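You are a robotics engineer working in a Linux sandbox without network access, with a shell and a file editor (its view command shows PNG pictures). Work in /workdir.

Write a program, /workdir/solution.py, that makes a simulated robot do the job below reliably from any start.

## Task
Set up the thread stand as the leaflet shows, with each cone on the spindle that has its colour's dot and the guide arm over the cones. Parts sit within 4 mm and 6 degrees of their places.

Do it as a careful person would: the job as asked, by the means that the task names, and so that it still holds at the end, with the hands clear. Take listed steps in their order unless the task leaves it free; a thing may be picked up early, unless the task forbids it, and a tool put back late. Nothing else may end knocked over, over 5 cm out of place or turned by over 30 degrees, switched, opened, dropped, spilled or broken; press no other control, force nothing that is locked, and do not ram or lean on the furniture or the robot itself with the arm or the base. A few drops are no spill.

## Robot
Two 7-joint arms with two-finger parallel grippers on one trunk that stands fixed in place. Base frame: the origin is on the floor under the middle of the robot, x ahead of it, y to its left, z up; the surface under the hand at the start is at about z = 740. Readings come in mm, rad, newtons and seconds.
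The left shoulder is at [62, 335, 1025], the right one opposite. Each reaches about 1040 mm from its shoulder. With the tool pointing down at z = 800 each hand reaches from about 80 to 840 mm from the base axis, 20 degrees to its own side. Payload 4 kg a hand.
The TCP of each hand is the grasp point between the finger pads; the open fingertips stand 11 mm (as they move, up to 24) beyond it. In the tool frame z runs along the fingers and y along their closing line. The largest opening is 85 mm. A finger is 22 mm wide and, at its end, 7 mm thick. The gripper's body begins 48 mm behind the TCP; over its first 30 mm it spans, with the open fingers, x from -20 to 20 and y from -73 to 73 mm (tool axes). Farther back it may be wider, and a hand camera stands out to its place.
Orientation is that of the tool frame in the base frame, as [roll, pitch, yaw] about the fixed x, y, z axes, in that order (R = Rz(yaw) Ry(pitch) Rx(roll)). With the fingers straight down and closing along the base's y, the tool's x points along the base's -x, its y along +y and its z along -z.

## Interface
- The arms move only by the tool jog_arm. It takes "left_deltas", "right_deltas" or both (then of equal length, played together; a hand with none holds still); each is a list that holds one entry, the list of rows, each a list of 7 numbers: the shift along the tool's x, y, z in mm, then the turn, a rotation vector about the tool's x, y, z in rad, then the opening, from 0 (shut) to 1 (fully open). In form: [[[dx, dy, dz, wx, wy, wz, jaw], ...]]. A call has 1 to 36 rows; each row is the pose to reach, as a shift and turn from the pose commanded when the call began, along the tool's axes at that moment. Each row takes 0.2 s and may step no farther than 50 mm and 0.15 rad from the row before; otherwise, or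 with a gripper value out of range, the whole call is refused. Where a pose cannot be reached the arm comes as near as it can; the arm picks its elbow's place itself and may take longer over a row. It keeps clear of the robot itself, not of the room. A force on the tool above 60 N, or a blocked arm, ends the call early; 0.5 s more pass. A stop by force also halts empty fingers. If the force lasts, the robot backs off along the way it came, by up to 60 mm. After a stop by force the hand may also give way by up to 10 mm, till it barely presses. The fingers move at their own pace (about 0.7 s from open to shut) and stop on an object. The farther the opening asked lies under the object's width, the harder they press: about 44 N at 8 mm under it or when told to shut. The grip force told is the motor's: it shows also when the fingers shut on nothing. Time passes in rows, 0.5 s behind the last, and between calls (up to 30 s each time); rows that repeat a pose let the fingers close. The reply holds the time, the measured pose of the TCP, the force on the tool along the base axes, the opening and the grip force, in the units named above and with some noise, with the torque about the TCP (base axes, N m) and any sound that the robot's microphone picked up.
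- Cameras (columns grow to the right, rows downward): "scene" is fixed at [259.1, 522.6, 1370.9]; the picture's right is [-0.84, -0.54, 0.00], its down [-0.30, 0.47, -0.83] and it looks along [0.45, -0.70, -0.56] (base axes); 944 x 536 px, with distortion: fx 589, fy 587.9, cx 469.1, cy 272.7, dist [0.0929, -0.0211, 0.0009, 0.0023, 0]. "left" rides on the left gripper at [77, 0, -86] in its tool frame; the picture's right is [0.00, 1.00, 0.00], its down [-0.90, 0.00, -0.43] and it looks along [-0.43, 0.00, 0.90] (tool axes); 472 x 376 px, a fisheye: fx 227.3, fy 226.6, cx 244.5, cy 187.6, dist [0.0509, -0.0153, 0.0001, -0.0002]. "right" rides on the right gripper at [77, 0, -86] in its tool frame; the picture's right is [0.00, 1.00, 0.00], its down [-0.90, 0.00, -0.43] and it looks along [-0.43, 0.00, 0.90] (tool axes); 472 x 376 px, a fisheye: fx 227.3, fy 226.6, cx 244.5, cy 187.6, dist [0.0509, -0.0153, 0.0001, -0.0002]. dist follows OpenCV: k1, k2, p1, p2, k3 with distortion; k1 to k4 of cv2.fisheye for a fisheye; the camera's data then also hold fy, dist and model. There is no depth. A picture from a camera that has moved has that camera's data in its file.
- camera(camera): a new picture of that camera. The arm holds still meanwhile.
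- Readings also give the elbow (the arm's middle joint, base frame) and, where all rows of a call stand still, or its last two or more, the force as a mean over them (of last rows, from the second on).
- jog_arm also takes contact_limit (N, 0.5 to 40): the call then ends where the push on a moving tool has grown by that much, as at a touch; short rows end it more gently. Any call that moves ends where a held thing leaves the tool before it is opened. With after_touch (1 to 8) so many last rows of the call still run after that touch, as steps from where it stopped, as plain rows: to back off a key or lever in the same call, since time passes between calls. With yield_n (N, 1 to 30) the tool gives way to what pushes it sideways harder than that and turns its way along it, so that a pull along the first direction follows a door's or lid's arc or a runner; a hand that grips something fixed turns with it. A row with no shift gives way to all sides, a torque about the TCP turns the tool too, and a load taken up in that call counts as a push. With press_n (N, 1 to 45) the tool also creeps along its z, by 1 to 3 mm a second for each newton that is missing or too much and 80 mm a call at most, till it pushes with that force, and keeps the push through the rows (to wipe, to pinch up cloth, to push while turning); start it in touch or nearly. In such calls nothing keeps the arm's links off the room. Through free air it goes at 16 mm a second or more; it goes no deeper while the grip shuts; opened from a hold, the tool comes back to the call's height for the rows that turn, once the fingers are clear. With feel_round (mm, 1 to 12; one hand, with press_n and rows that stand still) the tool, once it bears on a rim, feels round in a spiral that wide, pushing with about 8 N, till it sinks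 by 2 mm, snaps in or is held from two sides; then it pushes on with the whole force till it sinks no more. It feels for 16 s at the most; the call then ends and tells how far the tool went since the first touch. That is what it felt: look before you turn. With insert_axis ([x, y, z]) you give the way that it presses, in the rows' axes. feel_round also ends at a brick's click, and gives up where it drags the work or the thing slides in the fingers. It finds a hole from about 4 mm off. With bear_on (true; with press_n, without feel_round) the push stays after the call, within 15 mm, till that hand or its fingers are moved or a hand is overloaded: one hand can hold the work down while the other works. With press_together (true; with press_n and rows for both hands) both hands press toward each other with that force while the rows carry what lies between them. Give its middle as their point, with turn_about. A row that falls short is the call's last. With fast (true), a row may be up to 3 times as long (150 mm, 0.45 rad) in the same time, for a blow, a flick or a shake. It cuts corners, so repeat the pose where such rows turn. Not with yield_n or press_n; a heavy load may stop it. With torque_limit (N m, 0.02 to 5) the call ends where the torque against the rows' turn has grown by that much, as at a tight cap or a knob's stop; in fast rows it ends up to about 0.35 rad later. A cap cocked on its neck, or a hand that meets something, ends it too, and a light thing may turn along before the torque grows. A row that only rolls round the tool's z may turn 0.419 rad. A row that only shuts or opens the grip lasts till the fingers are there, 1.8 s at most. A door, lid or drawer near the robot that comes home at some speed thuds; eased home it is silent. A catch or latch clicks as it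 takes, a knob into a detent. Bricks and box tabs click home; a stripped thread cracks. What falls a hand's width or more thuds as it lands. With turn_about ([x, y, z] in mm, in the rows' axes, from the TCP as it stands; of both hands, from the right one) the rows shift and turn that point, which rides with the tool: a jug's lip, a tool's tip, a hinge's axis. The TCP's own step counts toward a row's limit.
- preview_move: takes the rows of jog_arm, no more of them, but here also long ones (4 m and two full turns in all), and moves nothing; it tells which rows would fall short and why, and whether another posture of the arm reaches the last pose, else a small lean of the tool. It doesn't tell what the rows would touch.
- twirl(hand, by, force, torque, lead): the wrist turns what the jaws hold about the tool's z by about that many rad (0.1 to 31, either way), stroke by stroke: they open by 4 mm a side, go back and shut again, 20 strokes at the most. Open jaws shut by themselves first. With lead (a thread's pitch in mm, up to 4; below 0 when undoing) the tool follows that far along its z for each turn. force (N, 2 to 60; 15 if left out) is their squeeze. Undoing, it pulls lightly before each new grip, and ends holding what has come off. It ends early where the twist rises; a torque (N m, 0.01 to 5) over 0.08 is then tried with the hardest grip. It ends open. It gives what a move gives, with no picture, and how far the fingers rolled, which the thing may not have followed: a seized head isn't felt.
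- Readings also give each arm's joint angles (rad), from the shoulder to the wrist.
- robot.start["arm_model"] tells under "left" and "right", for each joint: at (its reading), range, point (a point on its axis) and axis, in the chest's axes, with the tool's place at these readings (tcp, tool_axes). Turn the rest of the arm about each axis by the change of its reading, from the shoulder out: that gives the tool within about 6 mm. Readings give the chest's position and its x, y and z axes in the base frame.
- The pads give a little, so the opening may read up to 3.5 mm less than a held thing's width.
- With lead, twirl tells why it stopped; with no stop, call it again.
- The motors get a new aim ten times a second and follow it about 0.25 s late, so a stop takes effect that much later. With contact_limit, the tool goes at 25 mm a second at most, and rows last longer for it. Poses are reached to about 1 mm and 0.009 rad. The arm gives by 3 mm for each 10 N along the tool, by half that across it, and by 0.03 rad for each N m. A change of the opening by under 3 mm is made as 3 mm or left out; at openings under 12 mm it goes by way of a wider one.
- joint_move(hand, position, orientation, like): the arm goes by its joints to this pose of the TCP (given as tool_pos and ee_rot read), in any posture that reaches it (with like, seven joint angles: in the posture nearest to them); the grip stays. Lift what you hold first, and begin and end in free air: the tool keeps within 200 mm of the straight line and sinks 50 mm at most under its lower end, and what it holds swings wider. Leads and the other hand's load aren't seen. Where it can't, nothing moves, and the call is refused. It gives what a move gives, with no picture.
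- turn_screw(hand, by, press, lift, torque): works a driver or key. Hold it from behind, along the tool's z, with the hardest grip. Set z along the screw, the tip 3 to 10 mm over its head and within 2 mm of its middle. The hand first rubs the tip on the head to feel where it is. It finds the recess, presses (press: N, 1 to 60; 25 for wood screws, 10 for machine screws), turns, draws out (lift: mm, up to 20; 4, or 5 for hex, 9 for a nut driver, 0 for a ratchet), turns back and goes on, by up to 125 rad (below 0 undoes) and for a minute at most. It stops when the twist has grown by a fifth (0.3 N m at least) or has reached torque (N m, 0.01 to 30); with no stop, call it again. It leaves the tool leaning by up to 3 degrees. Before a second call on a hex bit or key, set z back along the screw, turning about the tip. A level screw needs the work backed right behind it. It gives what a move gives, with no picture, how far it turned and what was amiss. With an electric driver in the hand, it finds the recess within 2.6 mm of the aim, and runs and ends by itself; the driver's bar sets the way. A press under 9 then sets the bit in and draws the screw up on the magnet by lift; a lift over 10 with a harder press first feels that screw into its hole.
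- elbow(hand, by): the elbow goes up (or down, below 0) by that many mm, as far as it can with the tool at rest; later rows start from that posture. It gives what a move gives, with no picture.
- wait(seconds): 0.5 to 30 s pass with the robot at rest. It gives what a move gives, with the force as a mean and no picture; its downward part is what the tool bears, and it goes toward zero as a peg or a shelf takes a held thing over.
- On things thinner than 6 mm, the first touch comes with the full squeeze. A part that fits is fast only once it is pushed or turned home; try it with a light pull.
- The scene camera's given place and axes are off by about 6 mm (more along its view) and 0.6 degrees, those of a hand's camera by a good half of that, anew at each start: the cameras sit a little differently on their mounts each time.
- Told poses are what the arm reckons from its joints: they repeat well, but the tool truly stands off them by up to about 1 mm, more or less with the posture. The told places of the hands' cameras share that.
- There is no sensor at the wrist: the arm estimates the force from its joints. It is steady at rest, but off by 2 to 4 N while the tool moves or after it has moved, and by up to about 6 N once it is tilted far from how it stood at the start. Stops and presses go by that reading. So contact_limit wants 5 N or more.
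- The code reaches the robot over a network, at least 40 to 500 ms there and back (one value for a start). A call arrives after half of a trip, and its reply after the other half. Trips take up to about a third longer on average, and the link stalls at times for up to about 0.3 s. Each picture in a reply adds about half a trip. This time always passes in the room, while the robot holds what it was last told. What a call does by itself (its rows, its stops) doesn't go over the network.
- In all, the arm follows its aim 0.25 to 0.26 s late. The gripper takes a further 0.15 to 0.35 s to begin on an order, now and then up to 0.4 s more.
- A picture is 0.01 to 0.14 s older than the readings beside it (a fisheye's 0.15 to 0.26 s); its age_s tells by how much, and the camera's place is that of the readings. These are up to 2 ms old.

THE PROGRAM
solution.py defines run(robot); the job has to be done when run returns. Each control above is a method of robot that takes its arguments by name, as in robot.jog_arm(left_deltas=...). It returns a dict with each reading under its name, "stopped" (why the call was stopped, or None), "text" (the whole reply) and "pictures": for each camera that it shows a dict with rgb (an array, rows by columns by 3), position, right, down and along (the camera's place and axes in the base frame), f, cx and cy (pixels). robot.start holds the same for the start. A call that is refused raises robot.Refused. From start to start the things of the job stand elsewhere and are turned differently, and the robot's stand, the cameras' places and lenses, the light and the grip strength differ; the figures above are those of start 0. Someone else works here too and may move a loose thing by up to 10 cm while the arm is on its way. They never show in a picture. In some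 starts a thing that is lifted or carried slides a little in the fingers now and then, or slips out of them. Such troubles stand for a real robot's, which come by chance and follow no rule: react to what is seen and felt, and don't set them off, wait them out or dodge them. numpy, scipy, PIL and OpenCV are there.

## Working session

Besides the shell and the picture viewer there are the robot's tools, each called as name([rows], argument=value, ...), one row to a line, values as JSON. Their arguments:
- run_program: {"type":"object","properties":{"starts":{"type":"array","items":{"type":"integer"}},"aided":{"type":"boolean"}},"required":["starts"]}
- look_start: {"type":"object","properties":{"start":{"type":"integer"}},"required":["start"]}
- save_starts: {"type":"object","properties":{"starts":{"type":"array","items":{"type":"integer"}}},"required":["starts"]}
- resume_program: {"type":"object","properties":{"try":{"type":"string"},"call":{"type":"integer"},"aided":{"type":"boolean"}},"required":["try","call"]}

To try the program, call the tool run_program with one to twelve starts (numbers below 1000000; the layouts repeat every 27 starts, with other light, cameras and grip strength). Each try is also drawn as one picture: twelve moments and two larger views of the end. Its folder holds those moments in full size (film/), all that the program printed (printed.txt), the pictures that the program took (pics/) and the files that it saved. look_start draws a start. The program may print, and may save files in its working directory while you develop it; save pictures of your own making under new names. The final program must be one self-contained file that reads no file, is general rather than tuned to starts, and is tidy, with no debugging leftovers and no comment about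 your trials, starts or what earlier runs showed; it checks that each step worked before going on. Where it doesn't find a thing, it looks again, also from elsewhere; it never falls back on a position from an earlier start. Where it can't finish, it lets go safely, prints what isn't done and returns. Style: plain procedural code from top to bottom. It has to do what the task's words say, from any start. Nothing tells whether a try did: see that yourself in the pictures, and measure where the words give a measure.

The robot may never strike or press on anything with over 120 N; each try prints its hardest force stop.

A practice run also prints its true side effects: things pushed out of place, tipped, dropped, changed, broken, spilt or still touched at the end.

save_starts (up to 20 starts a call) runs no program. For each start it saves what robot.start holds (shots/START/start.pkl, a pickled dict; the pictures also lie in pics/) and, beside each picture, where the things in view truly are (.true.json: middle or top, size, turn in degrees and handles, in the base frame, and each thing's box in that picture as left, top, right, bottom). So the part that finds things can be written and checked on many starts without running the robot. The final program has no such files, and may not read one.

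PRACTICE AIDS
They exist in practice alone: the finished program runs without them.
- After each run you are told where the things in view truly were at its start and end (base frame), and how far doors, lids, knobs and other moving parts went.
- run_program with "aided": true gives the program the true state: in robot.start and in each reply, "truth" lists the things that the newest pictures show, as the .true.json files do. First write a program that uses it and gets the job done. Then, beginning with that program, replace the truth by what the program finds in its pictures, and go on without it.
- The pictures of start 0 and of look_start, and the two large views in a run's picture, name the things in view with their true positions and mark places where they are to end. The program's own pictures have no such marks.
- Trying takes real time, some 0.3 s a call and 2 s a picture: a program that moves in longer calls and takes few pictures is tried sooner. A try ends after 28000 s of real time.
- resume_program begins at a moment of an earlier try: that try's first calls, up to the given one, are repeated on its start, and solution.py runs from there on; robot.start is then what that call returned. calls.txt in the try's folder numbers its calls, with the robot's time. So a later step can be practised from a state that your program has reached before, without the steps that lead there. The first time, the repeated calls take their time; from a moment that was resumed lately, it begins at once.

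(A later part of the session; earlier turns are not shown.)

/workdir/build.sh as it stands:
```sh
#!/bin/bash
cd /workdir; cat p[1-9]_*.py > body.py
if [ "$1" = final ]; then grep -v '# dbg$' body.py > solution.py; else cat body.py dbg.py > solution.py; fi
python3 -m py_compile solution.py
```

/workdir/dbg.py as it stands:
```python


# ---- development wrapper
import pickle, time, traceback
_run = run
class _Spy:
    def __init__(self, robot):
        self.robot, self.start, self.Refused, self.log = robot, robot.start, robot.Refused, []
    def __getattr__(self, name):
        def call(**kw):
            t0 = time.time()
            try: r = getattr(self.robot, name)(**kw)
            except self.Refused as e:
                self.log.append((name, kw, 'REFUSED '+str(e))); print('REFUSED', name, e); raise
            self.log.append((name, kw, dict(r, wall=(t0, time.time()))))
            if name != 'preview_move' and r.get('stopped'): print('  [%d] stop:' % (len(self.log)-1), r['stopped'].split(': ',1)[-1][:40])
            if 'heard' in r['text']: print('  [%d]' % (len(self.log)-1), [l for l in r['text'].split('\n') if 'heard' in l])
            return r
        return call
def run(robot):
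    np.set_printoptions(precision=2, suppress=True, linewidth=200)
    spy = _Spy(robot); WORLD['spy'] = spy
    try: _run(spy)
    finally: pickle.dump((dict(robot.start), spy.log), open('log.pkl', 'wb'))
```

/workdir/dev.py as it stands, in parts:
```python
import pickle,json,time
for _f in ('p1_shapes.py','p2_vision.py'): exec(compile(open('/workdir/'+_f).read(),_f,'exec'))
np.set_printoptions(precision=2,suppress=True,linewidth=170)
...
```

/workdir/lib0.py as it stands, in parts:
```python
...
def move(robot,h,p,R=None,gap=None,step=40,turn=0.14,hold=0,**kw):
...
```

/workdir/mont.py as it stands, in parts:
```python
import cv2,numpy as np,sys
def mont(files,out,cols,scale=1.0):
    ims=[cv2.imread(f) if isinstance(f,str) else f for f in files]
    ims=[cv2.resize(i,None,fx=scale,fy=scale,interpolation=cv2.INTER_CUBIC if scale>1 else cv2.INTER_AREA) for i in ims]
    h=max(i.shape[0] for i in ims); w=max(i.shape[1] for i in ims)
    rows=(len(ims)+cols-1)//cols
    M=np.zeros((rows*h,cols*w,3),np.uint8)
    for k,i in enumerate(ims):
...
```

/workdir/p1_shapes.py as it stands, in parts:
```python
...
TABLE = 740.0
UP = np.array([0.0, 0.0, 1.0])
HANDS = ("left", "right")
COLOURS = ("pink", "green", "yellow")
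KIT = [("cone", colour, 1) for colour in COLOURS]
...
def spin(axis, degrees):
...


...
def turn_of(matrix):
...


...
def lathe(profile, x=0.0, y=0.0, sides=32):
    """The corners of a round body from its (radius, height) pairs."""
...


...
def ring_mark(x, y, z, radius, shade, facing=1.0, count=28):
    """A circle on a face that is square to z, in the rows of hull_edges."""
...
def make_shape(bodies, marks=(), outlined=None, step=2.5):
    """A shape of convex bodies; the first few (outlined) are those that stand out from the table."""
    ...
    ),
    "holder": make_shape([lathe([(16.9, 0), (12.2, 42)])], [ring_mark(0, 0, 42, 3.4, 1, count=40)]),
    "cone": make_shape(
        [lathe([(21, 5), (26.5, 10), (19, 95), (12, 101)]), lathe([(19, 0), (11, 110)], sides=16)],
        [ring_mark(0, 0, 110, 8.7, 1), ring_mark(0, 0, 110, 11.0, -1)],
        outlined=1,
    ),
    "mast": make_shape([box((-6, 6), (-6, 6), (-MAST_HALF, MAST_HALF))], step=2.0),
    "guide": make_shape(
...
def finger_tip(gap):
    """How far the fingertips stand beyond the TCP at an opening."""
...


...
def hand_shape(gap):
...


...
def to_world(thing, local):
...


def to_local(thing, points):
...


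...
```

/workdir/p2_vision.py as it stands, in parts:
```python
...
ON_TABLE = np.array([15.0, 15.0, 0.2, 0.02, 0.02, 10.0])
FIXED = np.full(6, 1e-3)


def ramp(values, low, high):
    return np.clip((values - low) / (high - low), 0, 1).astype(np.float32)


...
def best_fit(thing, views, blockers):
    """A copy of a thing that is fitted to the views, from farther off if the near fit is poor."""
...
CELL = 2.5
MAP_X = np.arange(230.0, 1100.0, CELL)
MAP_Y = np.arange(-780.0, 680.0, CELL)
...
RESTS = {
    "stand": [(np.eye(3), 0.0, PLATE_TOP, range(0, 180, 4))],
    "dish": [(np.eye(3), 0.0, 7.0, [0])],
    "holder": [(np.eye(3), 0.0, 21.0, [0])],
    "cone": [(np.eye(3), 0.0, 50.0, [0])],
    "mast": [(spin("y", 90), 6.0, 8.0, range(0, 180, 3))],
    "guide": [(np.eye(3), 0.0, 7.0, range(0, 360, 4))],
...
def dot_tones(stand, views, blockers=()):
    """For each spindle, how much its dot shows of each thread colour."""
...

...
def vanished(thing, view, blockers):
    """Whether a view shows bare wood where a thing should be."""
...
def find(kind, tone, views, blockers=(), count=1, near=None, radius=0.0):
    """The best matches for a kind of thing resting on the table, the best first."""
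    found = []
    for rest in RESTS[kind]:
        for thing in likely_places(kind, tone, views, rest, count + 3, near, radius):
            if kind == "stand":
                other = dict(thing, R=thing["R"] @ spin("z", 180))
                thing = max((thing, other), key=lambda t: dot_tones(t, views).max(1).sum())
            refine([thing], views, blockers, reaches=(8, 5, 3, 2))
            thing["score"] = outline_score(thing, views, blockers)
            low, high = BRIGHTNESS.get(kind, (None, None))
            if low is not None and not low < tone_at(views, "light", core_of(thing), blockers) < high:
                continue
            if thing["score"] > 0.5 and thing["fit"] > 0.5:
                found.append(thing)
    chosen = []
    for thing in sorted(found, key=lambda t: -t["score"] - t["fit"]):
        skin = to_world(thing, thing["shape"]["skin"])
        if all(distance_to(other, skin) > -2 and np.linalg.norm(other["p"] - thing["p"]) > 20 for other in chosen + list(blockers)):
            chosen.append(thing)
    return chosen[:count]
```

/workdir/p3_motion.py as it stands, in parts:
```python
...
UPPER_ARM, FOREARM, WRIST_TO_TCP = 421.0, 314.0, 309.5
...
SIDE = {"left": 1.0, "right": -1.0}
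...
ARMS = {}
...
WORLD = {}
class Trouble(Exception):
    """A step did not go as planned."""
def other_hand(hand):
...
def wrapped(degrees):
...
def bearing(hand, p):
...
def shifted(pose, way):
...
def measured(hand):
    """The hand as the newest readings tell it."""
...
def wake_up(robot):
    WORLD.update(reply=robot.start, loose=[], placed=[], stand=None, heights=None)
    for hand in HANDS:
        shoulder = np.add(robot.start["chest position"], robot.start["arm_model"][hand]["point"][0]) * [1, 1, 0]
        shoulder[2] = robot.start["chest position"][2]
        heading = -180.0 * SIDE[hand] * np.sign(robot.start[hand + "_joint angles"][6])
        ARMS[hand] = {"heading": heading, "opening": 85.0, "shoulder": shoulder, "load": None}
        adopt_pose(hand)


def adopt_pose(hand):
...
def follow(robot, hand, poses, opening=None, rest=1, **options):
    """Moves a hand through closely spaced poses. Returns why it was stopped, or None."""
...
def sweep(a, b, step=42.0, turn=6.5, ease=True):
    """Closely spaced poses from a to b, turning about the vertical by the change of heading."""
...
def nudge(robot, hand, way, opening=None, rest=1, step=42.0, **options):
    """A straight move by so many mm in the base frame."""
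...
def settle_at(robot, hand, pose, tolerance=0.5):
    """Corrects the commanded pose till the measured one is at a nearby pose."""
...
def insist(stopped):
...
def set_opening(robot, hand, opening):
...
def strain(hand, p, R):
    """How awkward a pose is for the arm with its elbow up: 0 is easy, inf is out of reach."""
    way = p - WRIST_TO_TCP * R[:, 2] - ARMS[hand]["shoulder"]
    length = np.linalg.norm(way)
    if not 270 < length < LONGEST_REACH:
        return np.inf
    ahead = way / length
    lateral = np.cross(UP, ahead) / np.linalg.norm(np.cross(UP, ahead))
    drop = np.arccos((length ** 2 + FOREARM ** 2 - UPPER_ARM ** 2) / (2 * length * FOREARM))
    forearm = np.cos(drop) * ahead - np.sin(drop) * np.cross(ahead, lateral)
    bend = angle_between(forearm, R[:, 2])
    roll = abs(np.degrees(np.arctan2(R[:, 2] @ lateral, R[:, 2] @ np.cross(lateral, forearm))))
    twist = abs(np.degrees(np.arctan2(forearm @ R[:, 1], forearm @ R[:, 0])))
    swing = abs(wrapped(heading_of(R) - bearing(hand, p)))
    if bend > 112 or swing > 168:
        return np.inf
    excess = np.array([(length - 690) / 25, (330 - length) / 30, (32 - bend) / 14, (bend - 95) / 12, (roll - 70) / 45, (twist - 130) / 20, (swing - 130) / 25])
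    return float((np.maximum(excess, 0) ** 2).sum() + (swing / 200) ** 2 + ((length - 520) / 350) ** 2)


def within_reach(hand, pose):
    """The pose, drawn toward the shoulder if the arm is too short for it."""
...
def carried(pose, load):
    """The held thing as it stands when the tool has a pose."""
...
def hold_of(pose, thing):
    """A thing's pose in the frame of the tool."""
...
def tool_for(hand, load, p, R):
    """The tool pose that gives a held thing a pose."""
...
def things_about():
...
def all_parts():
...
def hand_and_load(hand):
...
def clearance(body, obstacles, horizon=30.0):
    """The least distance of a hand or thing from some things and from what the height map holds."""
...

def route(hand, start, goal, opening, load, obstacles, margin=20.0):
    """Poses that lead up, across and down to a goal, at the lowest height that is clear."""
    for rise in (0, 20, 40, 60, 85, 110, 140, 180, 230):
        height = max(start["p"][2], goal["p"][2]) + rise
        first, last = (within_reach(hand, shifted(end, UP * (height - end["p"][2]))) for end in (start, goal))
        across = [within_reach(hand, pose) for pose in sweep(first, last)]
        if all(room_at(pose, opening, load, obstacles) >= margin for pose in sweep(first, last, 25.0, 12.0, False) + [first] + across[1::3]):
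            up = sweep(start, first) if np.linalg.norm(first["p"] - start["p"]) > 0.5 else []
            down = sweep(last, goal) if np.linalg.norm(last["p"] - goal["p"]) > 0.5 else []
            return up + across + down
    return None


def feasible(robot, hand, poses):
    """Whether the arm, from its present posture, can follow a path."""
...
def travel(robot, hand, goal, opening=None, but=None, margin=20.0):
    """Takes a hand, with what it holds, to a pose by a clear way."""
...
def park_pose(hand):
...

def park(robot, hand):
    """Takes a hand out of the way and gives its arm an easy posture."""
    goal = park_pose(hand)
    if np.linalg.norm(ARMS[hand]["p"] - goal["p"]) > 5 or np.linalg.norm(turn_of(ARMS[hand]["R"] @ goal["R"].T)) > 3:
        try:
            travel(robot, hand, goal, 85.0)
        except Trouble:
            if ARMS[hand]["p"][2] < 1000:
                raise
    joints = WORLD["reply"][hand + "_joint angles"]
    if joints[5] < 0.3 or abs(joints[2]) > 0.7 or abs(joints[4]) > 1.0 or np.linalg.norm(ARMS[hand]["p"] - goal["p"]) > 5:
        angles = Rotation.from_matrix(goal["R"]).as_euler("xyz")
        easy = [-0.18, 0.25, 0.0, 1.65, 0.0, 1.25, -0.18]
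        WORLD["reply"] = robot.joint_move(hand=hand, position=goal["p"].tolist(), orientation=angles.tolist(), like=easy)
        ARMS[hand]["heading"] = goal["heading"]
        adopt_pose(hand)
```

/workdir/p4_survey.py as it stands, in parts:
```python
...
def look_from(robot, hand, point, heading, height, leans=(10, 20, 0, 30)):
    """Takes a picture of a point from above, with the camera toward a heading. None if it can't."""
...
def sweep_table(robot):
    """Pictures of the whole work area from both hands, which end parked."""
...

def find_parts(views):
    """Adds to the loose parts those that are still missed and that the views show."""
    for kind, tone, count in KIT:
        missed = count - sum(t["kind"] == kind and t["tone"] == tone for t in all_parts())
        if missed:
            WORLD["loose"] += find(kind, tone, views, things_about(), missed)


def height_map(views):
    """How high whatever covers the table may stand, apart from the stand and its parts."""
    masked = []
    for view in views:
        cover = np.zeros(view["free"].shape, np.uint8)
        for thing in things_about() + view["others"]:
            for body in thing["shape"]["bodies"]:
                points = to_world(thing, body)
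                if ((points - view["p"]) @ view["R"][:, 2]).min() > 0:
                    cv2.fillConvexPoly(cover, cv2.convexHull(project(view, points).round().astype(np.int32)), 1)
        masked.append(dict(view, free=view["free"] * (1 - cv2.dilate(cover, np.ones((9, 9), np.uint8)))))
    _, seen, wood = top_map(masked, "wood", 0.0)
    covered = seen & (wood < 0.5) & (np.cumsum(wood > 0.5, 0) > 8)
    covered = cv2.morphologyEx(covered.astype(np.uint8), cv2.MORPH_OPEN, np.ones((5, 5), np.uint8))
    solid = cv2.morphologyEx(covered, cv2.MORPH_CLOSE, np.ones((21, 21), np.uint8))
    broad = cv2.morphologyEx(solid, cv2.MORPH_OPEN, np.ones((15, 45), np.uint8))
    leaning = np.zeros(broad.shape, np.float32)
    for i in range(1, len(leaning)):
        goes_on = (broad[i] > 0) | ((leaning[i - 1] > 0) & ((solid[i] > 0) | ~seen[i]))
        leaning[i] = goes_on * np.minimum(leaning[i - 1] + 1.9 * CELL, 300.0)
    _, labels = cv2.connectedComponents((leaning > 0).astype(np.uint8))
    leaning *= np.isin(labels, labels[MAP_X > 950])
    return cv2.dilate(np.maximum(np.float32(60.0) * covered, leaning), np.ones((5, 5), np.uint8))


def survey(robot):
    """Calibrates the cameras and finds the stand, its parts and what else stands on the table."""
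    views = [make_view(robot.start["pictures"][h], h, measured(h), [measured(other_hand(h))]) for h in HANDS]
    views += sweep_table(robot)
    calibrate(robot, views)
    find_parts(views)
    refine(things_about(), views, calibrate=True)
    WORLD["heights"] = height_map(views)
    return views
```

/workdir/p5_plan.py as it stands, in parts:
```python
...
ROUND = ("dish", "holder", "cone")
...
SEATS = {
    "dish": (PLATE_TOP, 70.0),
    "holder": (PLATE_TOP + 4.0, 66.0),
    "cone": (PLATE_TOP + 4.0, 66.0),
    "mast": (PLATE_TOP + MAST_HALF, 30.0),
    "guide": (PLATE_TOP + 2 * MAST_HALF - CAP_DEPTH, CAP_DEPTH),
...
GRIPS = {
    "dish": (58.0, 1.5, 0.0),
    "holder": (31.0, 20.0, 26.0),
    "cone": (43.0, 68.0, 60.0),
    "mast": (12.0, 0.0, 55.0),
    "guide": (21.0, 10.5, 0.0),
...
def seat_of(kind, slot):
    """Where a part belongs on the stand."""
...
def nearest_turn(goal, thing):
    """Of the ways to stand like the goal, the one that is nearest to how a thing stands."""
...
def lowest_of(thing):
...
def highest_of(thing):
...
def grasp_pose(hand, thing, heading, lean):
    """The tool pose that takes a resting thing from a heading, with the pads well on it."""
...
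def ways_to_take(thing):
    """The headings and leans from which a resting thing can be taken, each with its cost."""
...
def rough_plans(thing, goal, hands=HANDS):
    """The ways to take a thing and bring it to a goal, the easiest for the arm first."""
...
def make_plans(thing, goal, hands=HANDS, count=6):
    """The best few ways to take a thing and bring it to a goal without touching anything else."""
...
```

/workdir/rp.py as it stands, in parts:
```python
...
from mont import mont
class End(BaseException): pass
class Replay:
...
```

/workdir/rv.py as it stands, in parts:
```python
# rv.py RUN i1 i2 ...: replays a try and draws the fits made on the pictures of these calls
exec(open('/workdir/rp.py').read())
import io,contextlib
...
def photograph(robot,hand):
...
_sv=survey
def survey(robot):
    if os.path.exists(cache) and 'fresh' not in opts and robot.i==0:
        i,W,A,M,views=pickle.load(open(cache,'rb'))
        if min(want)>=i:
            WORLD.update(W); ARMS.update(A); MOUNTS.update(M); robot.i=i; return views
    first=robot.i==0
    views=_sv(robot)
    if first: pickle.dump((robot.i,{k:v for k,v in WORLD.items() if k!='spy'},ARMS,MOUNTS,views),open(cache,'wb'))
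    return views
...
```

```bash
cd /workdir; python3 - <<'EOF'
s=open('p1_shapes.py').read()
a=s.index('    "cone": make_shape(');b=s.index('    "mast": make_shape')
s=s[:a]+'''    "cone": make_shape(
        [lathe([(21, 5), (26.5, 10), (18.6, 96.5), (11.5, 101.5)]), lathe([(19, 0), (10.7, 110)], sides=16)],
        [ring_mark(0, 0, z, radius, shade) for z, radius, shade in ((110, 8.3, 1), (110, 10.7, 0), (101.5, 11.5, 0))],
        outlined=1,
    ),
'''+s[b:]
s=s.replace('lathe([(16.9, 0), (12.2, 42)])','lathe([(17.1, 0), (12.4, 42)])')
open('p1_shapes.py','w').write(s)

s=open('p2_vision.py').read()
s=s.replace('''    "dish": [(np.eye(3), 0.0, 7.0, [0])],
    "holder": [(np.eye(3), 0.0, 21.0, [0])],
    "cone": [(np.eye(3), 0.0, 50.0, [0])],
''','''    "dish": [(np.eye(3), 0.0, 7.0, [0])],
    "holder": [(np.eye(3), 0.0, 21.0, [0]), (spin("y", 96.4), 16.5, 15.0, range(0, 360, 20))],
    "cone": [(np.eye(3), 0.0, 50.0, [0]), (spin("y", 95.2), 27.3, 22.0, range(0, 360, 10))],
''')
s=s.replace('if thing["score"] > 0.5 and thing["fit"] > 0.5:','if thing["score"] > 0.55 and thing["fit"] > 0.5:')
open('p2_vision.py','w').write(s)

s=open('p3_motion.py').read()
s=s.replace('''    WORLD.update(reply=robot.start, loose=[], placed=[], stand=None, heights=None)
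''','''    WORLD.update(reply=robot.start, loose=[], placed=[], stand=None, heights=None, lost_at=None)
    WORLD["scene camera"] = np.array(robot.start["pictures"]["scene"]["position"])
''')
s=s.replace('''    if bend > 112 or swing > 168:
        return np.inf
    excess = np.array([(length - 690) / 25, (330 - length) / 30, (32 - bend) / 14, (bend - 95) / 12, (roll - 70) / 45, (twist - 130) / 20, (swing - 130) / 25])
''','''    headroom = np.linalg.norm(ARMS[hand]["shoulder"] + way - FOREARM * forearm - WORLD["scene camera"])
    if bend > 112 or swing > 168 or headroom < 120:
        return np.inf
    excess = [(length - 690) / 25, (330 - length) / 30, (32 - bend) / 14, (bend - 95) / 12, (roll - 70) / 45]
    excess += [(twist - 130) / 20, (swing - 130) / 25, (220 - headroom) / 40]
''')
s=s.replace('''def route(hand, start, goal, opening, load, obstacles, margin=20.0):
    """Poses that lead up, across and down to a goal, at the lowest height that is clear."""
    for rise in (0, 20, 40, 60, 85, 110, 140, 180, 230):
        height = max(start["p"][2], goal["p"][2]) + rise
''','''def route(hand, start, goal, opening, load, obstacles, margin=20.0):
    """Poses that lead up, across and down to a goal, at the lowest height that is clear.

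    An empty hand crosses above the height of a cone, in case one has been moved into its way.
    """
    for rise in (0, 20, 40, 60, 85, 110, 140, 180, 230, 290):
        height = max(start["p"][2], goal["p"][2], TABLE if load else TABLE + 155.0) + rise
''')
open('p3_motion.py','w').write(s)

s=open('p4_survey.py').read()
s=s.replace('''def find_parts(views):
    """Adds to the loose parts those that are still missed and that the views show."""
    for kind, tone, count in KIT:
        missed = count - sum(t["kind"] == kind and t["tone"] == tone for t in all_parts())
        if missed:
            WORLD["loose"] += find(kind, tone, views, things_about(), missed)
''','''def missed_parts():
    """The kind, tone and number of the parts whose place is not known."""
    counts = [(kind, tone, n - sum((t["kind"], t["tone"]) == (kind, tone) for t in all_parts())) for kind, tone, n in KIT]
    return [entry for entry in counts if entry[2] > 0]


def find_parts(views, near=None):
    """Adds to the loose parts those that are still missed and that the views show."""
    for kind, tone, count in missed_parts():
        WORLD["loose"] += find(kind, tone, views, things_about(), count, near, 260.0)


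def lose(thing):
    """Forgets where a thing is, and notes where to begin the search for it."""
    WORLD["lost_at"] = thing["p"]
    for group in ("loose", "placed"):
        WORLD[group] = [t for t in WORLD[group] if t is not thing]


def drop_vanished(view, blockers):
    for thing in [t for t in WORLD["loose"] if vanished(t, view, blockers)]:
        print(f"A {thing['kind']} is no longer where it was.")
        lose(thing)
''')
s=s.replace('''def height_map(views):
    """How high whatever covers the table may stand, apart from the stand and its parts."""''','''def map_table(views):
    """Notes where the table is bare, and how high the other things on it may stand."""''')
s=s.replace('''    return cv2.dilate(np.maximum(np.float32(60.0) * covered, leaning), np.ones((5, 5), np.uint8))
''','''    WORLD["heights"] = cv2.dilate(np.maximum(np.float32(60.0) * covered, leaning), np.ones((5, 5), np.uint8))
    WORLD["bare"] = (np.cumsum(wood > 0.5, 0) > 8) & (WORLD["heights"] == 0)
''')
s=s.replace('''    WORLD["heights"] = height_map(views)
    return views
''','''    map_table(views)
    tones = dot_tones(WORLD["stand"], views, WORLD["loose"])
    order = max(itertools.permutations(range(3)), key=lambda order: tones[range(3), order].sum())
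    WORLD["dots"] = [COLOURS[k] for k in order]


def move_stand(seen):
    """Gives the stand, and the parts on it, the pose in which it was seen."""
    stand = WORLD["stand"]
    for part in WORLD["placed"]:
        part.update(p=to_world(seen, to_local(stand, part["p"])), R=seen["R"] @ stand["R"].T @ part["R"])
    stand.update(p=seen["p"], R=seen["R"])


def see_stand(views, blockers=()):
    """Fits the stand to some views. Returns whether they bear it out."""
    stand = WORLD["stand"]
    level = spin("z", np.degrees(np.arctan2(stand["R"][1, 0], stand["R"][0, 0])))
    seen = dict(stand, p=np.r_[stand["p"][:2], TABLE], R=level, slack=SEEN_STAND, was=stand)
    seen = best_fit(seen, views, things_about() + list(blockers))
    print("   stand", seen["p"] - stand["p"], turn_of(seen["R"] @ stand["R"].T)[2].round(2), round(seen["fit"], 2), seen["support"], file=DBG)  # dbg
    if seen["fit"] > 0.6:
        move_stand(seen)
    return seen["fit"] > 0.6


def views_of(robot, point, turns, height=200.0):
    """Pictures of a place from several sides, taken by the nearer hand."""
    hand = min(HANDS, key=lambda h: np.linalg.norm(ARMS[h]["shoulder"] - point))
    park(robot, other_hand(hand))
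    views = [look_from(robot, hand, point, bearing(hand, point) + turn * SIDE[hand], height) for turn in turns]
    return [view for view in views if view]


def find_stand_again(robot):
    """Looks at the stand from above and, if it has been moved, seeks it on the whole table."""
    stand = WORLD["stand"]
    views = views_of(robot, stand["p"], (50, -50), 260.0)
    if views and see_stand(views):
        return views
    views += sweep_table(robot)
    for found in find("stand", "plain", views, WORLD["loose"]):
        move_stand(dict(found, R=max((found["R"], found["R"] @ spin("z", 180)), key=lambda R: np.trace(R.T @ stand["R"]))))
    if not see_stand(views):
        raise Trouble("the stand is not to be seen")
    return views


def search(robot):
    """Seeks the missed parts: first round the place where one was lost, then on the whole table."""
    near, views = WORLD["lost_at"], []
    if near is not None:
        near = np.r_[near[:2], TABLE]
        views = views_of(robot, near, (60, 0, -60))
        if views:
            find_parts(views, near)
    if missed_parts():
        views += sweep_table(robot) + views_of(robot, WORLD["stand"]["p"], (70, -70))
        for view in views:
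            drop_vanished(view, things_about())
        find_parts(views)
    WORLD["lost_at"] = None
    print("   found", [(t["kind"], t["p"].round(), t["R"][2, 2].round(1), round(t["score"], 2), round(t["fit"], 2)) for t in WORLD["loose"][-1:]], "missed", missed_parts(), len(WORLD["spy"].log))  # dbg


''')
open('p4_survey.py','w').write(s)

s=open('p2_vision.py').read()
s=s.replace('''FIXED = np.full(6, 1e-3)
''','''FIXED = np.full(6, 1e-3)
SEEN_ON_TABLE = np.array([6.0, 6.0, 0.7, 0.05, 0.05, 5.0])
SEEN_IN_HAND = np.array([3.0, 0.8, 3.0, 0.7, 3.0, 0.7])
SEEN_STAND = np.array([3.0, 3.0, 0.8, 0.08, 0.08, 1.0])
SEEN_ON_STAND = np.array([1.0, 1.0, 1.5, 0.5, 0.5, 2.0])
''')
open('p2_vision.py','w').write(s)

s=open('p5_plan.py').read()
s+='''def free_spots(thing, count=4):
    """The roomiest places on the table within easy reach, not counting one thing."""
    free = WORLD["bare"].astype(np.uint8)
    for other in [t for t in things_about() if t is not thing]:
        for body in other["shape"]["bodies"]:
            cells = (to_world(other, body)[:, 1::-1] - [MAP_Y[0], MAP_X[0]]) / CELL
            cv2.fillConvexPoly(free, cv2.convexHull(cells.round().astype(np.int32)), 0)
    room = np.minimum(cv2.distanceTransform(free, cv2.DIST_L2, 5) * CELL, thing["shape"]["radius"] + 60.0)
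    merit = room - 0.15 * np.hypot(MAP_X[:, None] - 520.0, 0.4 * MAP_Y[None])
    spots = []
    for _ in range(count):
        i, j = np.unravel_index(merit.argmax(), merit.shape)
        spots.append(np.array([MAP_X[i], MAP_Y[j]]))
        merit[np.hypot(MAP_X[:, None] - MAP_X[i], MAP_Y[None] - MAP_Y[j]) < 130] = -np.inf
    return spots


def relay_plans(thing, goal):
    """Ways to lay a thing down elsewhere, so that it can be taken from there to a goal."""
    kind, options = thing["kind"], []
    obstacles = [t for t in things_about() if t is not thing]
    middle = thing["shape"]["skin"].min(0) / 2 + thing["shape"]["skin"].max(0) / 2
    for spot, (tilt, height, _, yaws) in itertools.product(free_spots(thing), RESTS[kind]):
        for yaw in range(0, 360, 30) if len(yaws) > 1 else yaws:
            R = spin("z", yaw) @ tilt
            between = dict(thing, p=np.r_[spot - (R @ middle)[:2], TABLE + height], R=R, was=thing)
            if clearance(between, obstacles) > 20:
                legs = [rough_plans(between, goal), rough_plans(thing, between)]
                if all(legs):
                    options.append((legs[0][0]["cost"] + legs[1][0]["cost"], between))
    plans = []
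    for _, between in sorted(options, key=lambda option: option[0])[:6]:
        for onward in make_plans(between, goal, count=1):
            plans += [dict(plan, cost=plan["cost"] + onward["cost"] + 4.0) for plan in make_plans(thing, between, count=2)]
    return plans


'''
open('p5_plan.py','w').write(s)
EOF
cat > p6_steps.py <<'EOF'
# ---------------------------------------------------------------- taking a part


def look(robot, hand):
    """A picture that is trusted as it is, after a check that the loose things in it are still there."""
    view = photograph(robot, hand)
    view["slack"] = FIXED
    drop_vanished(view, things_about() + hand_and_load(hand)[1:])
    return view


def locate(robot, hand, thing):
    """Brings the pose of a resting thing up to date from a close picture."""
    count = len(WORLD["loose"])
    view = look(robot, hand)
    if len(WORLD["loose"]) < count:
        raise Trouble("something has been moved")
    seen = best_fit(dict(thing, slack=SEEN_ON_TABLE, was=thing), [view], things_about())
    print("   locate", thing["kind"], seen["p"] - thing["p"], round(seen["fit"], 2), seen["support"], len(WORLD["spy"].log) - 1, file=DBG)  # dbg
    if seen["fit"] < 0.4 or seen["support"] < 15:
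        lose(thing)
        raise Trouble(f"the {thing['kind']} is not where it was")
    thing.update(p=np.r_[seen["p"][:2], thing["p"][2]], R=spin("z", turn_of(seen["R"] @ thing["R"].T)[2]) @ thing["R"])


def regrasp_pose(plan):
    """The planned grasp on a thing whose pose is now known better."""
    heading = min((way[0] for way in ways_to_take(plan["thing"])), key=lambda h: abs(wrapped(h - plan["heading"])))
    return grasp_pose(plan["hand"], plan["thing"], heading, plan["lean"])


def pose_above(plan):
    """Where the hand waits over a thing, with its fingertips clear of it."""
    tips = lowest_of(dict(plan["take"], shape=hand_shape(plan["opening"])))
    return shifted(plan["take"], UP * max(highest_of(plan["thing"]) + 22.0 - tips, 30.0))


def still_holds(hand):
    load = ARMS[hand]["load"]
    return load is not None and measured(hand)["gap"] > load["gap"] - 6.0


def see_load(robot, hand, height_known=False):
    """Takes a picture and learns from it how the load sits: it may have slid or swung between the pads."""
    view, now, load = look(robot, hand), measured(hand), ARMS[hand]["load"]
    if not still_holds(hand):
        raise Trouble("the held thing left the tool")
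    pivot = {"p": to_world(now, [0.0, 0.0, finger_tip(now["gap"]) - 6.0]), "R": spin("z", now["heading"])}
    slack = SEEN_IN_HAND * [1, 1, 0.15 if height_known else 1, 1, 1, 1]
    held = best_fit(dict(carried(now, load), slack=slack, pivot=pivot), [view], things_about())
    seen = hold_of(now, held)
    print("   hold", seen["p"] - load["p"], turn_of(seen["R"] @ load["R"].T), round(held["fit"], 2), held["support"], now["gap"], len(WORLD["spy"].log) - 1, file=DBG)  # dbg
    if held["fit"] < 0.5:
        raise Trouble(f"the {held['kind']} has shifted in the fingers")
    load.update(p=seen["p"], R=seen["R"])
    return view


def take(robot, plan):
    """Picks a thing up from where it rests and learns how it sits in the fingers."""
    hand, thing = plan["hand"], plan["thing"]
    arm, width = ARMS[hand], GRIPS[thing["kind"]][0]
    travel(robot, hand, pose_above(plan), plan["opening"], margin=25.0)
    locate(robot, hand, thing)
    pose = regrasp_pose(plan)
    if np.linalg.norm(pose["p"] - plan["take"]["p"]) > 8.0:
        raise Trouble(f"the {thing['kind']} has been moved a little")
    over = shifted(pose, UP * (arm["p"][2] - pose["p"][2]))
    path = sweep(arm, over, 4.0, 1.5, False) + sweep(over, shifted(pose, 4.0 * UP), 5.0, ease=False)
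    insist(follow(robot, hand, path, rest=2, contact_limit=7.0))
    locate(robot, hand, thing)
    pose, now = regrasp_pose(plan), measured(hand)
    if np.linalg.norm((pose["p"] - now["p"])[:2]) > 6.0:
        raise Trouble(f"the {thing['kind']} has been moved a little")
    goal = dict(pose, p=arm["p"] + pose["p"] - now["p"])
    insist(follow(robot, hand, sweep(arm, goal, 2.0, 1.0, False), contact_limit=7.0))
    insist(set_opening(robot, hand, max(width - 14.0, 0.0)))
    now = measured(hand)
    print("   gap", now["gap"], WORLD["reply"][hand + "_gripper_force"], now["p"] - pose["p"], WORLD["reply"][hand + "_contact_force"], file=DBG)  # dbg
    lose(thing)
    if not width - 6.0 < now["gap"] < width + 6.0:
        raise Trouble(f"the fingers did not close on the {thing['kind']}")
    load, planned = hold_of(now, thing), hold_of(pose, thing)
    arm["load"] = dict(planned, p=np.r_[load["p"][0], planned["p"][1], load["p"][2]], gap=now["gap"], home=pose)
    insist(nudge(robot, hand, 12.0 * UP, rest=2, step=6.0))
    see_load(robot, hand)


def let_go(robot, hand, opening):
    """Opens the fingers and draws the hand up clear of what it held, whose pose it returns."""
    arm = ARMS[hand]
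    thing = carried(measured(hand), arm["load"])
    del thing["was"]
    arm["load"], WORLD["lost_at"] = None, thing["p"]
    set_opening(robot, hand, opening)
    tops = [highest_of(t) for t in things_about() + [thing] if np.linalg.norm((t["p"] - thing["p"])[:2]) < 30]
    tips = lowest_of(dict(measured(hand), shape=hand_shape(opening)))
    goal = within_reach(hand, shifted(arm, UP * max(max(tops) + 25.0 - tips, 30.0)))
    insist(follow(robot, hand, sweep(arm, goal, 20.0), rest=2))
    return thing


def put_down(robot, hand, pose, opening):
    """Sets the load down on the table, with the tool at about a pose. Returns how it then rests."""
    arm = ARMS[hand]
    pose = shifted(pose, UP * (TABLE - lowest_of(carried(pose, arm["load"]))))
    travel(robot, hand, shifted(pose, 25.0 * UP), margin=15.0)
    nudge(robot, hand, -26.0 * UP, rest=2, step=2.5, contact_limit=6.0)
    if not still_holds(hand):
        raise Trouble("the held thing left the tool")
    return let_go(robot, hand, opening)


def relay(robot, plan):
    """Lays the held part down at a better place and finds it there."""
    left = put_down(robot, plan["hand"], plan["leave"], plan["release"])
    left.update(p=np.r_[left["p"][:2], plan["goal"]["p"][2]], R=nearest_turn(plan["goal"], left))
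    WORLD["loose"].append(left)
    locate(robot, plan["hand"], left)


# ---------------------------------------------------------------- putting a part on the stand


def height_over(hand, seat):
    return (carried(measured(hand), ARMS[hand]["load"])["p"] - seat["p"])[2]


def line_up(robot, hand, seat, height, height_known=False):
    """Looks at the held part and the stand together and brings the one straight over the other."""
    for _ in range(3):
        view = see_load(robot, hand, height_known)
        held = carried(measured(hand), ARMS[hand]["load"])
        if not see_stand([view], [held]):
            WORLD["stand"]["in doubt"] = True
            raise Trouble("the stand is not where it was")
        if seat["kind"] == "guide":
            see_part(WORLD["placed"][-1], [view], [held])
        seat = seat_of(seat["kind"], seat["slot"])
        pose = tool_for(hand, ARMS[hand]["load"], seat["p"] + height * seat["R"][:, 2], nearest_turn(seat, held))
        error = max(np.linalg.norm(pose["p"] - measured(hand)["p"]), np.linalg.norm(turn_of(pose["R"] @ measured(hand)["R"].T)))
        settle_at(robot, hand, pose)
        print("   lined", round(error, 2), pose["p"] - measured(hand)["p"], turn_of(pose["R"] @ measured(hand)["R"].T), file=DBG)  # dbg
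        if error < 3.0:
            break
    return seat


def lower_onto(robot, hand, seat, spare):
    """Lowers the load toward its seat, slowly where it may touch. Returns its height over the seat."""
    arm, depth = ARMS[hand], height_over(hand, seat) - spare
    gone, poses = 0.0, []
    while gone < depth:
        gone = min(gone + (2.0 if gone < 18.0 or gone > depth - 10.0 else 5.0), depth)
        poses.append(shifted(arm, -gone * seat["R"][:, 2]))
    follow(robot, hand, poses, rest=2, contact_limit=7.0)
    print("   lowered", height_over(hand, seat).round(2), WORLD["reply"][hand + "_contact_force"], file=DBG)  # dbg
    if not still_holds(hand):
        raise Trouble("the held thing left the tool")
    return height_over(hand, seat)


def see_part(part, views, blockers=()):
    """Fits a part on the stand to some views and returns the fit. The mast may lean in its socket."""
    seat = seat_of(part["kind"], part["slot"])
    seen = dict(part, p=seat["p"], R=nearest_turn(seat, part), slack=SEEN_ON_STAND, was=part)
    if part["kind"] == "mast":
        seen.update(slack=SEEN_ON_STAND * [0.2, 0.2, 0.2, 1, 1, 0.5], pivot=dict(seat, p=seat["p"] - 85.0 * UP))
    seen = best_fit(seen, views, things_about() + list(blockers))
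    print("   seen", part["kind"], to_local(WORLD["stand"], seen["p"]), turn_of(WORLD["stand"]["R"].T @ nearest_turn(seen, WORLD["stand"])), round(seen["fit"], 2), seen["support"], len(WORLD["spy"].log) - 1, file=DBG)  # dbg
    if part["kind"] not in ROUND and seen["fit"] > 0.6:
        part.update(p=seen["p"], R=seen["R"])
    return seen


def put_on(robot, plan):
    """Puts the held part on its seat and checks that it is there."""
    hand, kind = plan["hand"], plan["thing"]["kind"]
    arm, seat = ARMS[hand], seat_of(kind, plan["goal"]["slot"])
    load, entry = arm["load"], SEATS[kind][1]
    spare = {"dish": 2.0, "holder": 0.5, "cone": 0.0, "mast": -5.0, "guide": -10.0}[kind]
    travel(robot, hand, tool_for(hand, load, seat["p"] + (entry + 9.0) * UP, nearest_turn(seat, carried(plan["leave"], load))), margin=15.0)
    height_known = False
    for ahead, aside in ((0, 0), (0, 0), (1.3, 0), (-1.3, 0), (0, 1.3), (0, -1.3)):
        seat = line_up(robot, hand, seat, entry + 7.0, height_known)
        if ahead or aside:
            settle_at(robot, hand, shifted(measured(hand), spin("z", arm["heading"]) @ [ahead, aside, 0.0]))
        height = lower_onto(robot, hand, seat, spare)
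        if height < min(entry - 9.0, 12.0):
            break
        print("   touched at", round(height, 1), len(WORLD["spy"].log))  # dbg
        height_known = kind not in ROUND and abs(height - entry) < 7.0
        if height_known:
            load["p"] = load["p"] + (entry - height) * measured(hand)["R"][2]
        insist(nudge(robot, hand, UP * (entry + 7.0 - height_over(hand, seat)), rest=2, step=10.0))
    else:
        raise Trouble(f"the {kind} does not go on")
    left = let_go(robot, hand, plan["release"])
    part = dict(left, p=seat["p"], R=nearest_turn(seat, left), slot=seat["slot"])
    view = look(robot, hand)
    see_stand([view], [part])
    if see_part(part, [view])["fit"] < 0.35:
        raise Trouble(f"the {kind} is not to be seen on its seat")
    WORLD["placed"].append(part)
    WORLD["lost_at"] = None


# ---------------------------------------------------------------- the job

ORDER = ["dish"] * 3 + ["holder"] * 3 + ["cone"] * 3 + ["mast", "guide"]


def whole_path(plan):
    """The main poses of a plan, from where the hand is now."""
    hand = plan["hand"]
    above, rise = pose_above(plan), UP * (SEATS[plan["thing"]["kind"]][1] + 20.0)
    stops = [ARMS[hand], above, plan["take"], above, shifted(plan["leave"], rise), plan["leave"]]
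    return [within_reach(hand, pose) for a, b in zip(stops, stops[1:]) for pose in sweep(a, b, 120.0, 25.0, False)]


def first_feasible(robot, plans):
    """The best plan that the arm can carry out, with the other hand taken out of its way."""
    for rank, plan in enumerate(sorted(plans, key=lambda plan: plan["cost"])[:10]):
        park(robot, other_hand(plan["hand"]))
        if feasible(robot, plan["hand"], whole_path(plan)):
            return plan
        if rank == 0 and park(robot, plan["hand"]) and feasible(robot, plan["hand"], whole_path(plan)):
            return plan
    return None


def install_next(robot, kind):
    """Brings one more part of a kind to its place, or to where it can be taken for that."""
    taken = [part["slot"] for part in WORLD["placed"] if part["kind"] == kind]
    slot = next(slot for slot in (1, 0, 2) if slot not in taken)
    jobs = [(t, seat_of(kind, WORLD["dots"].index(t["tone"]) if kind == "cone" else slot)) for t in WORLD["loose"] if t["kind"] == kind]
    plans = [plan for thing, seat in jobs for plan in make_plans(thing, seat)]
    plan = first_feasible(robot, [plan for plan in plans if plan["cost"] < 7.0])
    if plan is None:
        plans = [plan for plan in plans if plan["cost"] >= 7.0]
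        plan = first_feasible(robot, plans + [plan for thing, seat in jobs for plan in relay_plans(thing, seat)])
    if plan is None:
        raise Trouble(f"there is no way to bring a {kind} to its place")
    print(kind, plan["thing"]["p"], plan["hand"], round(plan["cost"], 1), round(plan["take"]["heading"]), round(plan["leave"]["heading"]), plan["lean"], "slot" in plan["goal"], len(WORLD["spy"].log), file=DBG)  # dbg
    take(robot, plan)
    if "slot" in plan["goal"]:
        put_on(robot, plan)
    else:
        relay(robot, plan)


def free_hand(robot, hand):
    """After a setback: puts back what a hand still holds, opens it and draws it up."""
    arm = ARMS[hand]
    if still_holds(hand):
        try:
            put_down(robot, hand, arm["load"]["home"], arm["load"]["gap"] + 14.0)
        except Trouble as trouble:
            print("Could not put the part back:", trouble)
    if arm["load"]:
        WORLD["lost_at"], arm["load"] = measured(hand)["p"], None
    if arm["p"][2] < TABLE + 280.0:
        set_opening(robot, hand, min(max(arm["opening"], measured(hand)["gap"] + 10.0 * (arm["opening"] < measured(hand)["gap"] - 3)), 85.0))
        follow(robot, hand, sweep(arm, within_reach(hand, shifted(arm, UP * min(TABLE + 280.0 - arm["p"][2], 120.0))), 25.0))


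def next_step(robot):
    """Does the next thing that the job needs. Returns whether the job is done."""
    if WORLD["heights"] is None:
        survey(robot)
    if WORLD["stand"].pop("in doubt", False):
        find_stand_again(robot)
    if len(WORLD["placed"]) == len(ORDER):
        return True
    kind = ORDER[len(WORLD["placed"])]
    if missed_parts() and (WORLD["lost_at"] is not None or not any(t["kind"] == kind for t in WORLD["loose"])):
        search(robot)
    if not any(t["kind"] == kind for t in WORLD["loose"]):
        raise Trouble(f"no {kind} is to be seen")
    install_next(robot, kind)
    return False


def run(robot):
    wake_up(robot)
    setbacks, done = 0, False
    while not done and setbacks < 5:
        count = len(WORLD["placed"])
        try:
            done = next_step(robot)
        except (Trouble, robot.Refused) as trouble:
            print("Setback:", trouble)
            print("   at", len(WORLD["spy"].log), "placed", count)  # dbg
            setbacks += 1
            for hand in HANDS:
                free_hand(robot, hand)
        if len(WORLD["placed"]) > count:
            setbacks = 0
    for hand in HANDS:
        park(robot, hand)
    print("The stand is set up." if done else "Not done: " + ", ".join(ORDER[len(WORLD["placed"]):]))
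EOF
rm p9_test.py
python3 - <<'EOF'
s=open('/workdir/p3_motion.py').read()
a=s.index('def park(robot')
s=s[:a]+'''def park(robot, hand):
    """Takes a hand out of the way and gives its arm an easy posture. Returns whether it had to move."""
    arm, goal = ARMS[hand], park_pose(hand)
    away = np.linalg.norm(arm["p"] - goal["p"]) > 5 or np.linalg.norm(turn_of(arm["R"] @ goal["R"].T)) > 3
    if away:
        try:
            travel(robot, hand, goal, 85.0)
        except Trouble:
            if arm["p"][2] < 1000:
                raise
    joints = WORLD["reply"][hand + "_joint angles"]
    if joints[5] < 0.3 or abs(joints[2]) > 0.7 or abs(joints[4]) > 1.0 or np.linalg.norm(arm["p"] - goal["p"]) > 5:
        angles = Rotation.from_matrix(goal["R"]).as_euler("xyz")
        easy = [-0.18, 0.25, 0.0, 1.65, 0.0, 1.25, -0.18]
        WORLD["reply"] = robot.joint_move(hand=hand, position=goal["p"].tolist(), orientation=angles.tolist(), like=easy)
        arm["heading"] = goal["heading"]
        adopt_pose(hand)
    return away


'''
open('/workdir/p3_motion.py','w').write(s)
s=open('/workdir/dbg.py').read()
s=s.replace("_run = run\n","_run = run\nDBG = open('detail.txt', 'w', buffering=1)\n")
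s=s.replace("""if name != 'preview_move' and r.get('stopped'): print('  [%d] stop:' % (len(self.log)-1), r['stopped'].split(': ',1)[-1][:40])""","""if name != 'preview_move' and r.get('stopped'): print('  [%d] stop:' % (len(self.log)-1), r['stopped'].split(': ',1)[-1][:40], file=DBG)
            if name == 'preview_move' and 'every row' not in r['text']: print('  [%d] preview:' % (len(self.log)-1), r['text'][:110], file=DBG)""")
open('/workdir/dbg.py','w').write(s)
s=open('/workdir/rp.py').read()
s=s.replace("class End","class _D:\n    def write(self,t): sys.stdout.write(t)\nDBG=_D()\nclass End")
open('/workdir/rp.py','w').write(s)
s=open('/workdir/rv.py').read()
s=s.replace("robot.i=i; return views","robot.i=i; return").replace("    views=_sv(robot)\n","    views=_sv(robot)\n")
open('/workdir/rv.py','w').write(s)
EOF
python3 showlog.py 009_start2 0 64 j | grep -B1 -A1 joint_move | cut -c1-330
cat > t14.py <<'EOF'
exec(open('/workdir/rp.py').read())
class S: log=[]
rb=Replay('009_start19'); wake_up(rb); WORLD['spy']=S; t0=time.time(); survey(rb); print(time.time()-t0,WORLD['dots'],[(t['kind'],round(t['score'],2),round(t['fit'],2),t['R'][2,2].round(1)) for t in WORLD['loose']])
for kind,slot in zip(ORDER[:-1],[0,1,2]*3+[1]):
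    t=[t for t in WORLD['loose'] if t['kind']==kind][0]; lose(t); g=seat_of(kind,slot); WORLD['placed'].append(dict(t,p=g['p'],R=g['R'],slot=slot))
t=WORLD['loose'][0]; t0=time.time(); print(free_spots(t))
for p in relay_plans(t,seat_of('guide',1)): print(p['cost'],p['hand'],p['lean'],p['take']['heading'],p['leave']['heading'],p['goal']['p'])
print(time.time()-t0)
EOF
python3 t14.py
```

```text
13 camera {'camera': 'right'}
14 joint_move right 1 [0 0 0 0 0 0 0] {'hand': 'right', 'position': [450.0, -400.0, 1030.0], 'orientation': [3.141592653589793, 0.0, 0.0], 'like': [-0.18, 0.25, 0.0, 1.65, 0.0, 1.25, -0.18]} | t 41.7 [ 449.9 -400.2 1030.1] F [ 1.3 -1.5 -2.2] gap 85.3 None [-0.39  0.25 -0.27  1.64  0.07  1.27  0.1 ]
15 jog_arm left 14 [190.   310.    -0.     0.     0.31  -0.     1.  ] {} | t 45.3 [ 639.9   89.3 1030.2] F [-1.5  0.8 -0.8] gap 85.3 None [ 0.57  0.58  0.22  1.16  0.01  1.12 -0.41]
24.511749505996704 ['yellow', 'green', 'pink'] [('cone', 0.95, np.float64(0.94), np.float64(1.0)), ('cone', 0.92, np.float64(0.92), np.float64(1.0)), ('cone', 0.81, np.float64(0.88), np.float64(1.0)), ('guide', 0.82, np.float64(0.98), np.float64(1.0)), ('mast', 0.81, np.float64(0.75), np.float64(-0.0)), ('dish', 0.97, np.float64(0.84), np.float64(1.0)), ('dish', 0.97, np.float64(0.86), np.float64(1.0)), ('dish', 0.96, np.float64(0.81), np.float64(1.0)), ('holder', 0.98, np.float64(0.97), np.float64(1.0)), ('holder', 0.98, np.float64(0.96), np.float64(1.0)), ('holder', 0.96, np.float64(0.93), np.float64(1.0))]
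[array([512.5,   5. ]), array([520., 135.]), array([ 495., -130.]), array([637.5, 192.5])]
5.223273631198092 right 20 22.106411682171693 -2.842170943040401e-14 [520. 105. 740.]
5.335328831595303 right 27 22.106411682171704 -2.1316282072803006e-14 [520. 105. 740.]
5.246413970341982 right 20 22.106411682171693 -30.00000000000002 [497.5  -20.98 740.  ]
5.374618679960318 right 27 22.106411682171704 -30.000000000000007 [497.5  -20.98 740.  ]
5.325558124299482 right 20 22.106411682171693 -30.000000000000014 [505.   109.02 740.  ]
5.444685414565043 right 27 22.106411682171704 -30.000000000000007 [505.   109.02 740.  ]
5.4216158231526945 right 10 22.106411682171686 -1.4210854715202004e-14 [512.5 -25.  740. ]
5.746714748083358 right 20 22.106411682171693 -2.842170943040401e-14 [512.5 -25.  740. ]
5.466407400836583 right 20 22.106411682171693 -60.00000000000004 [486.52 -10.   740.  ]
5.600208804394186 right 27 22.106411682171704 -60.00000000000003 [486.52 -10.   740.  ]
5.57047809116278 right 20 -67.8935883178283 -60.00000012798379 [ 510.   -155.98  740.  ]
5.694993273502375 right 27 -67.89358831782832 -60.000000127983796 [ 510.   -155.98  740.  ]
2.4597673416137695
```

```bash
cd /workdir
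./build.sh
```

```text
(no output)
```

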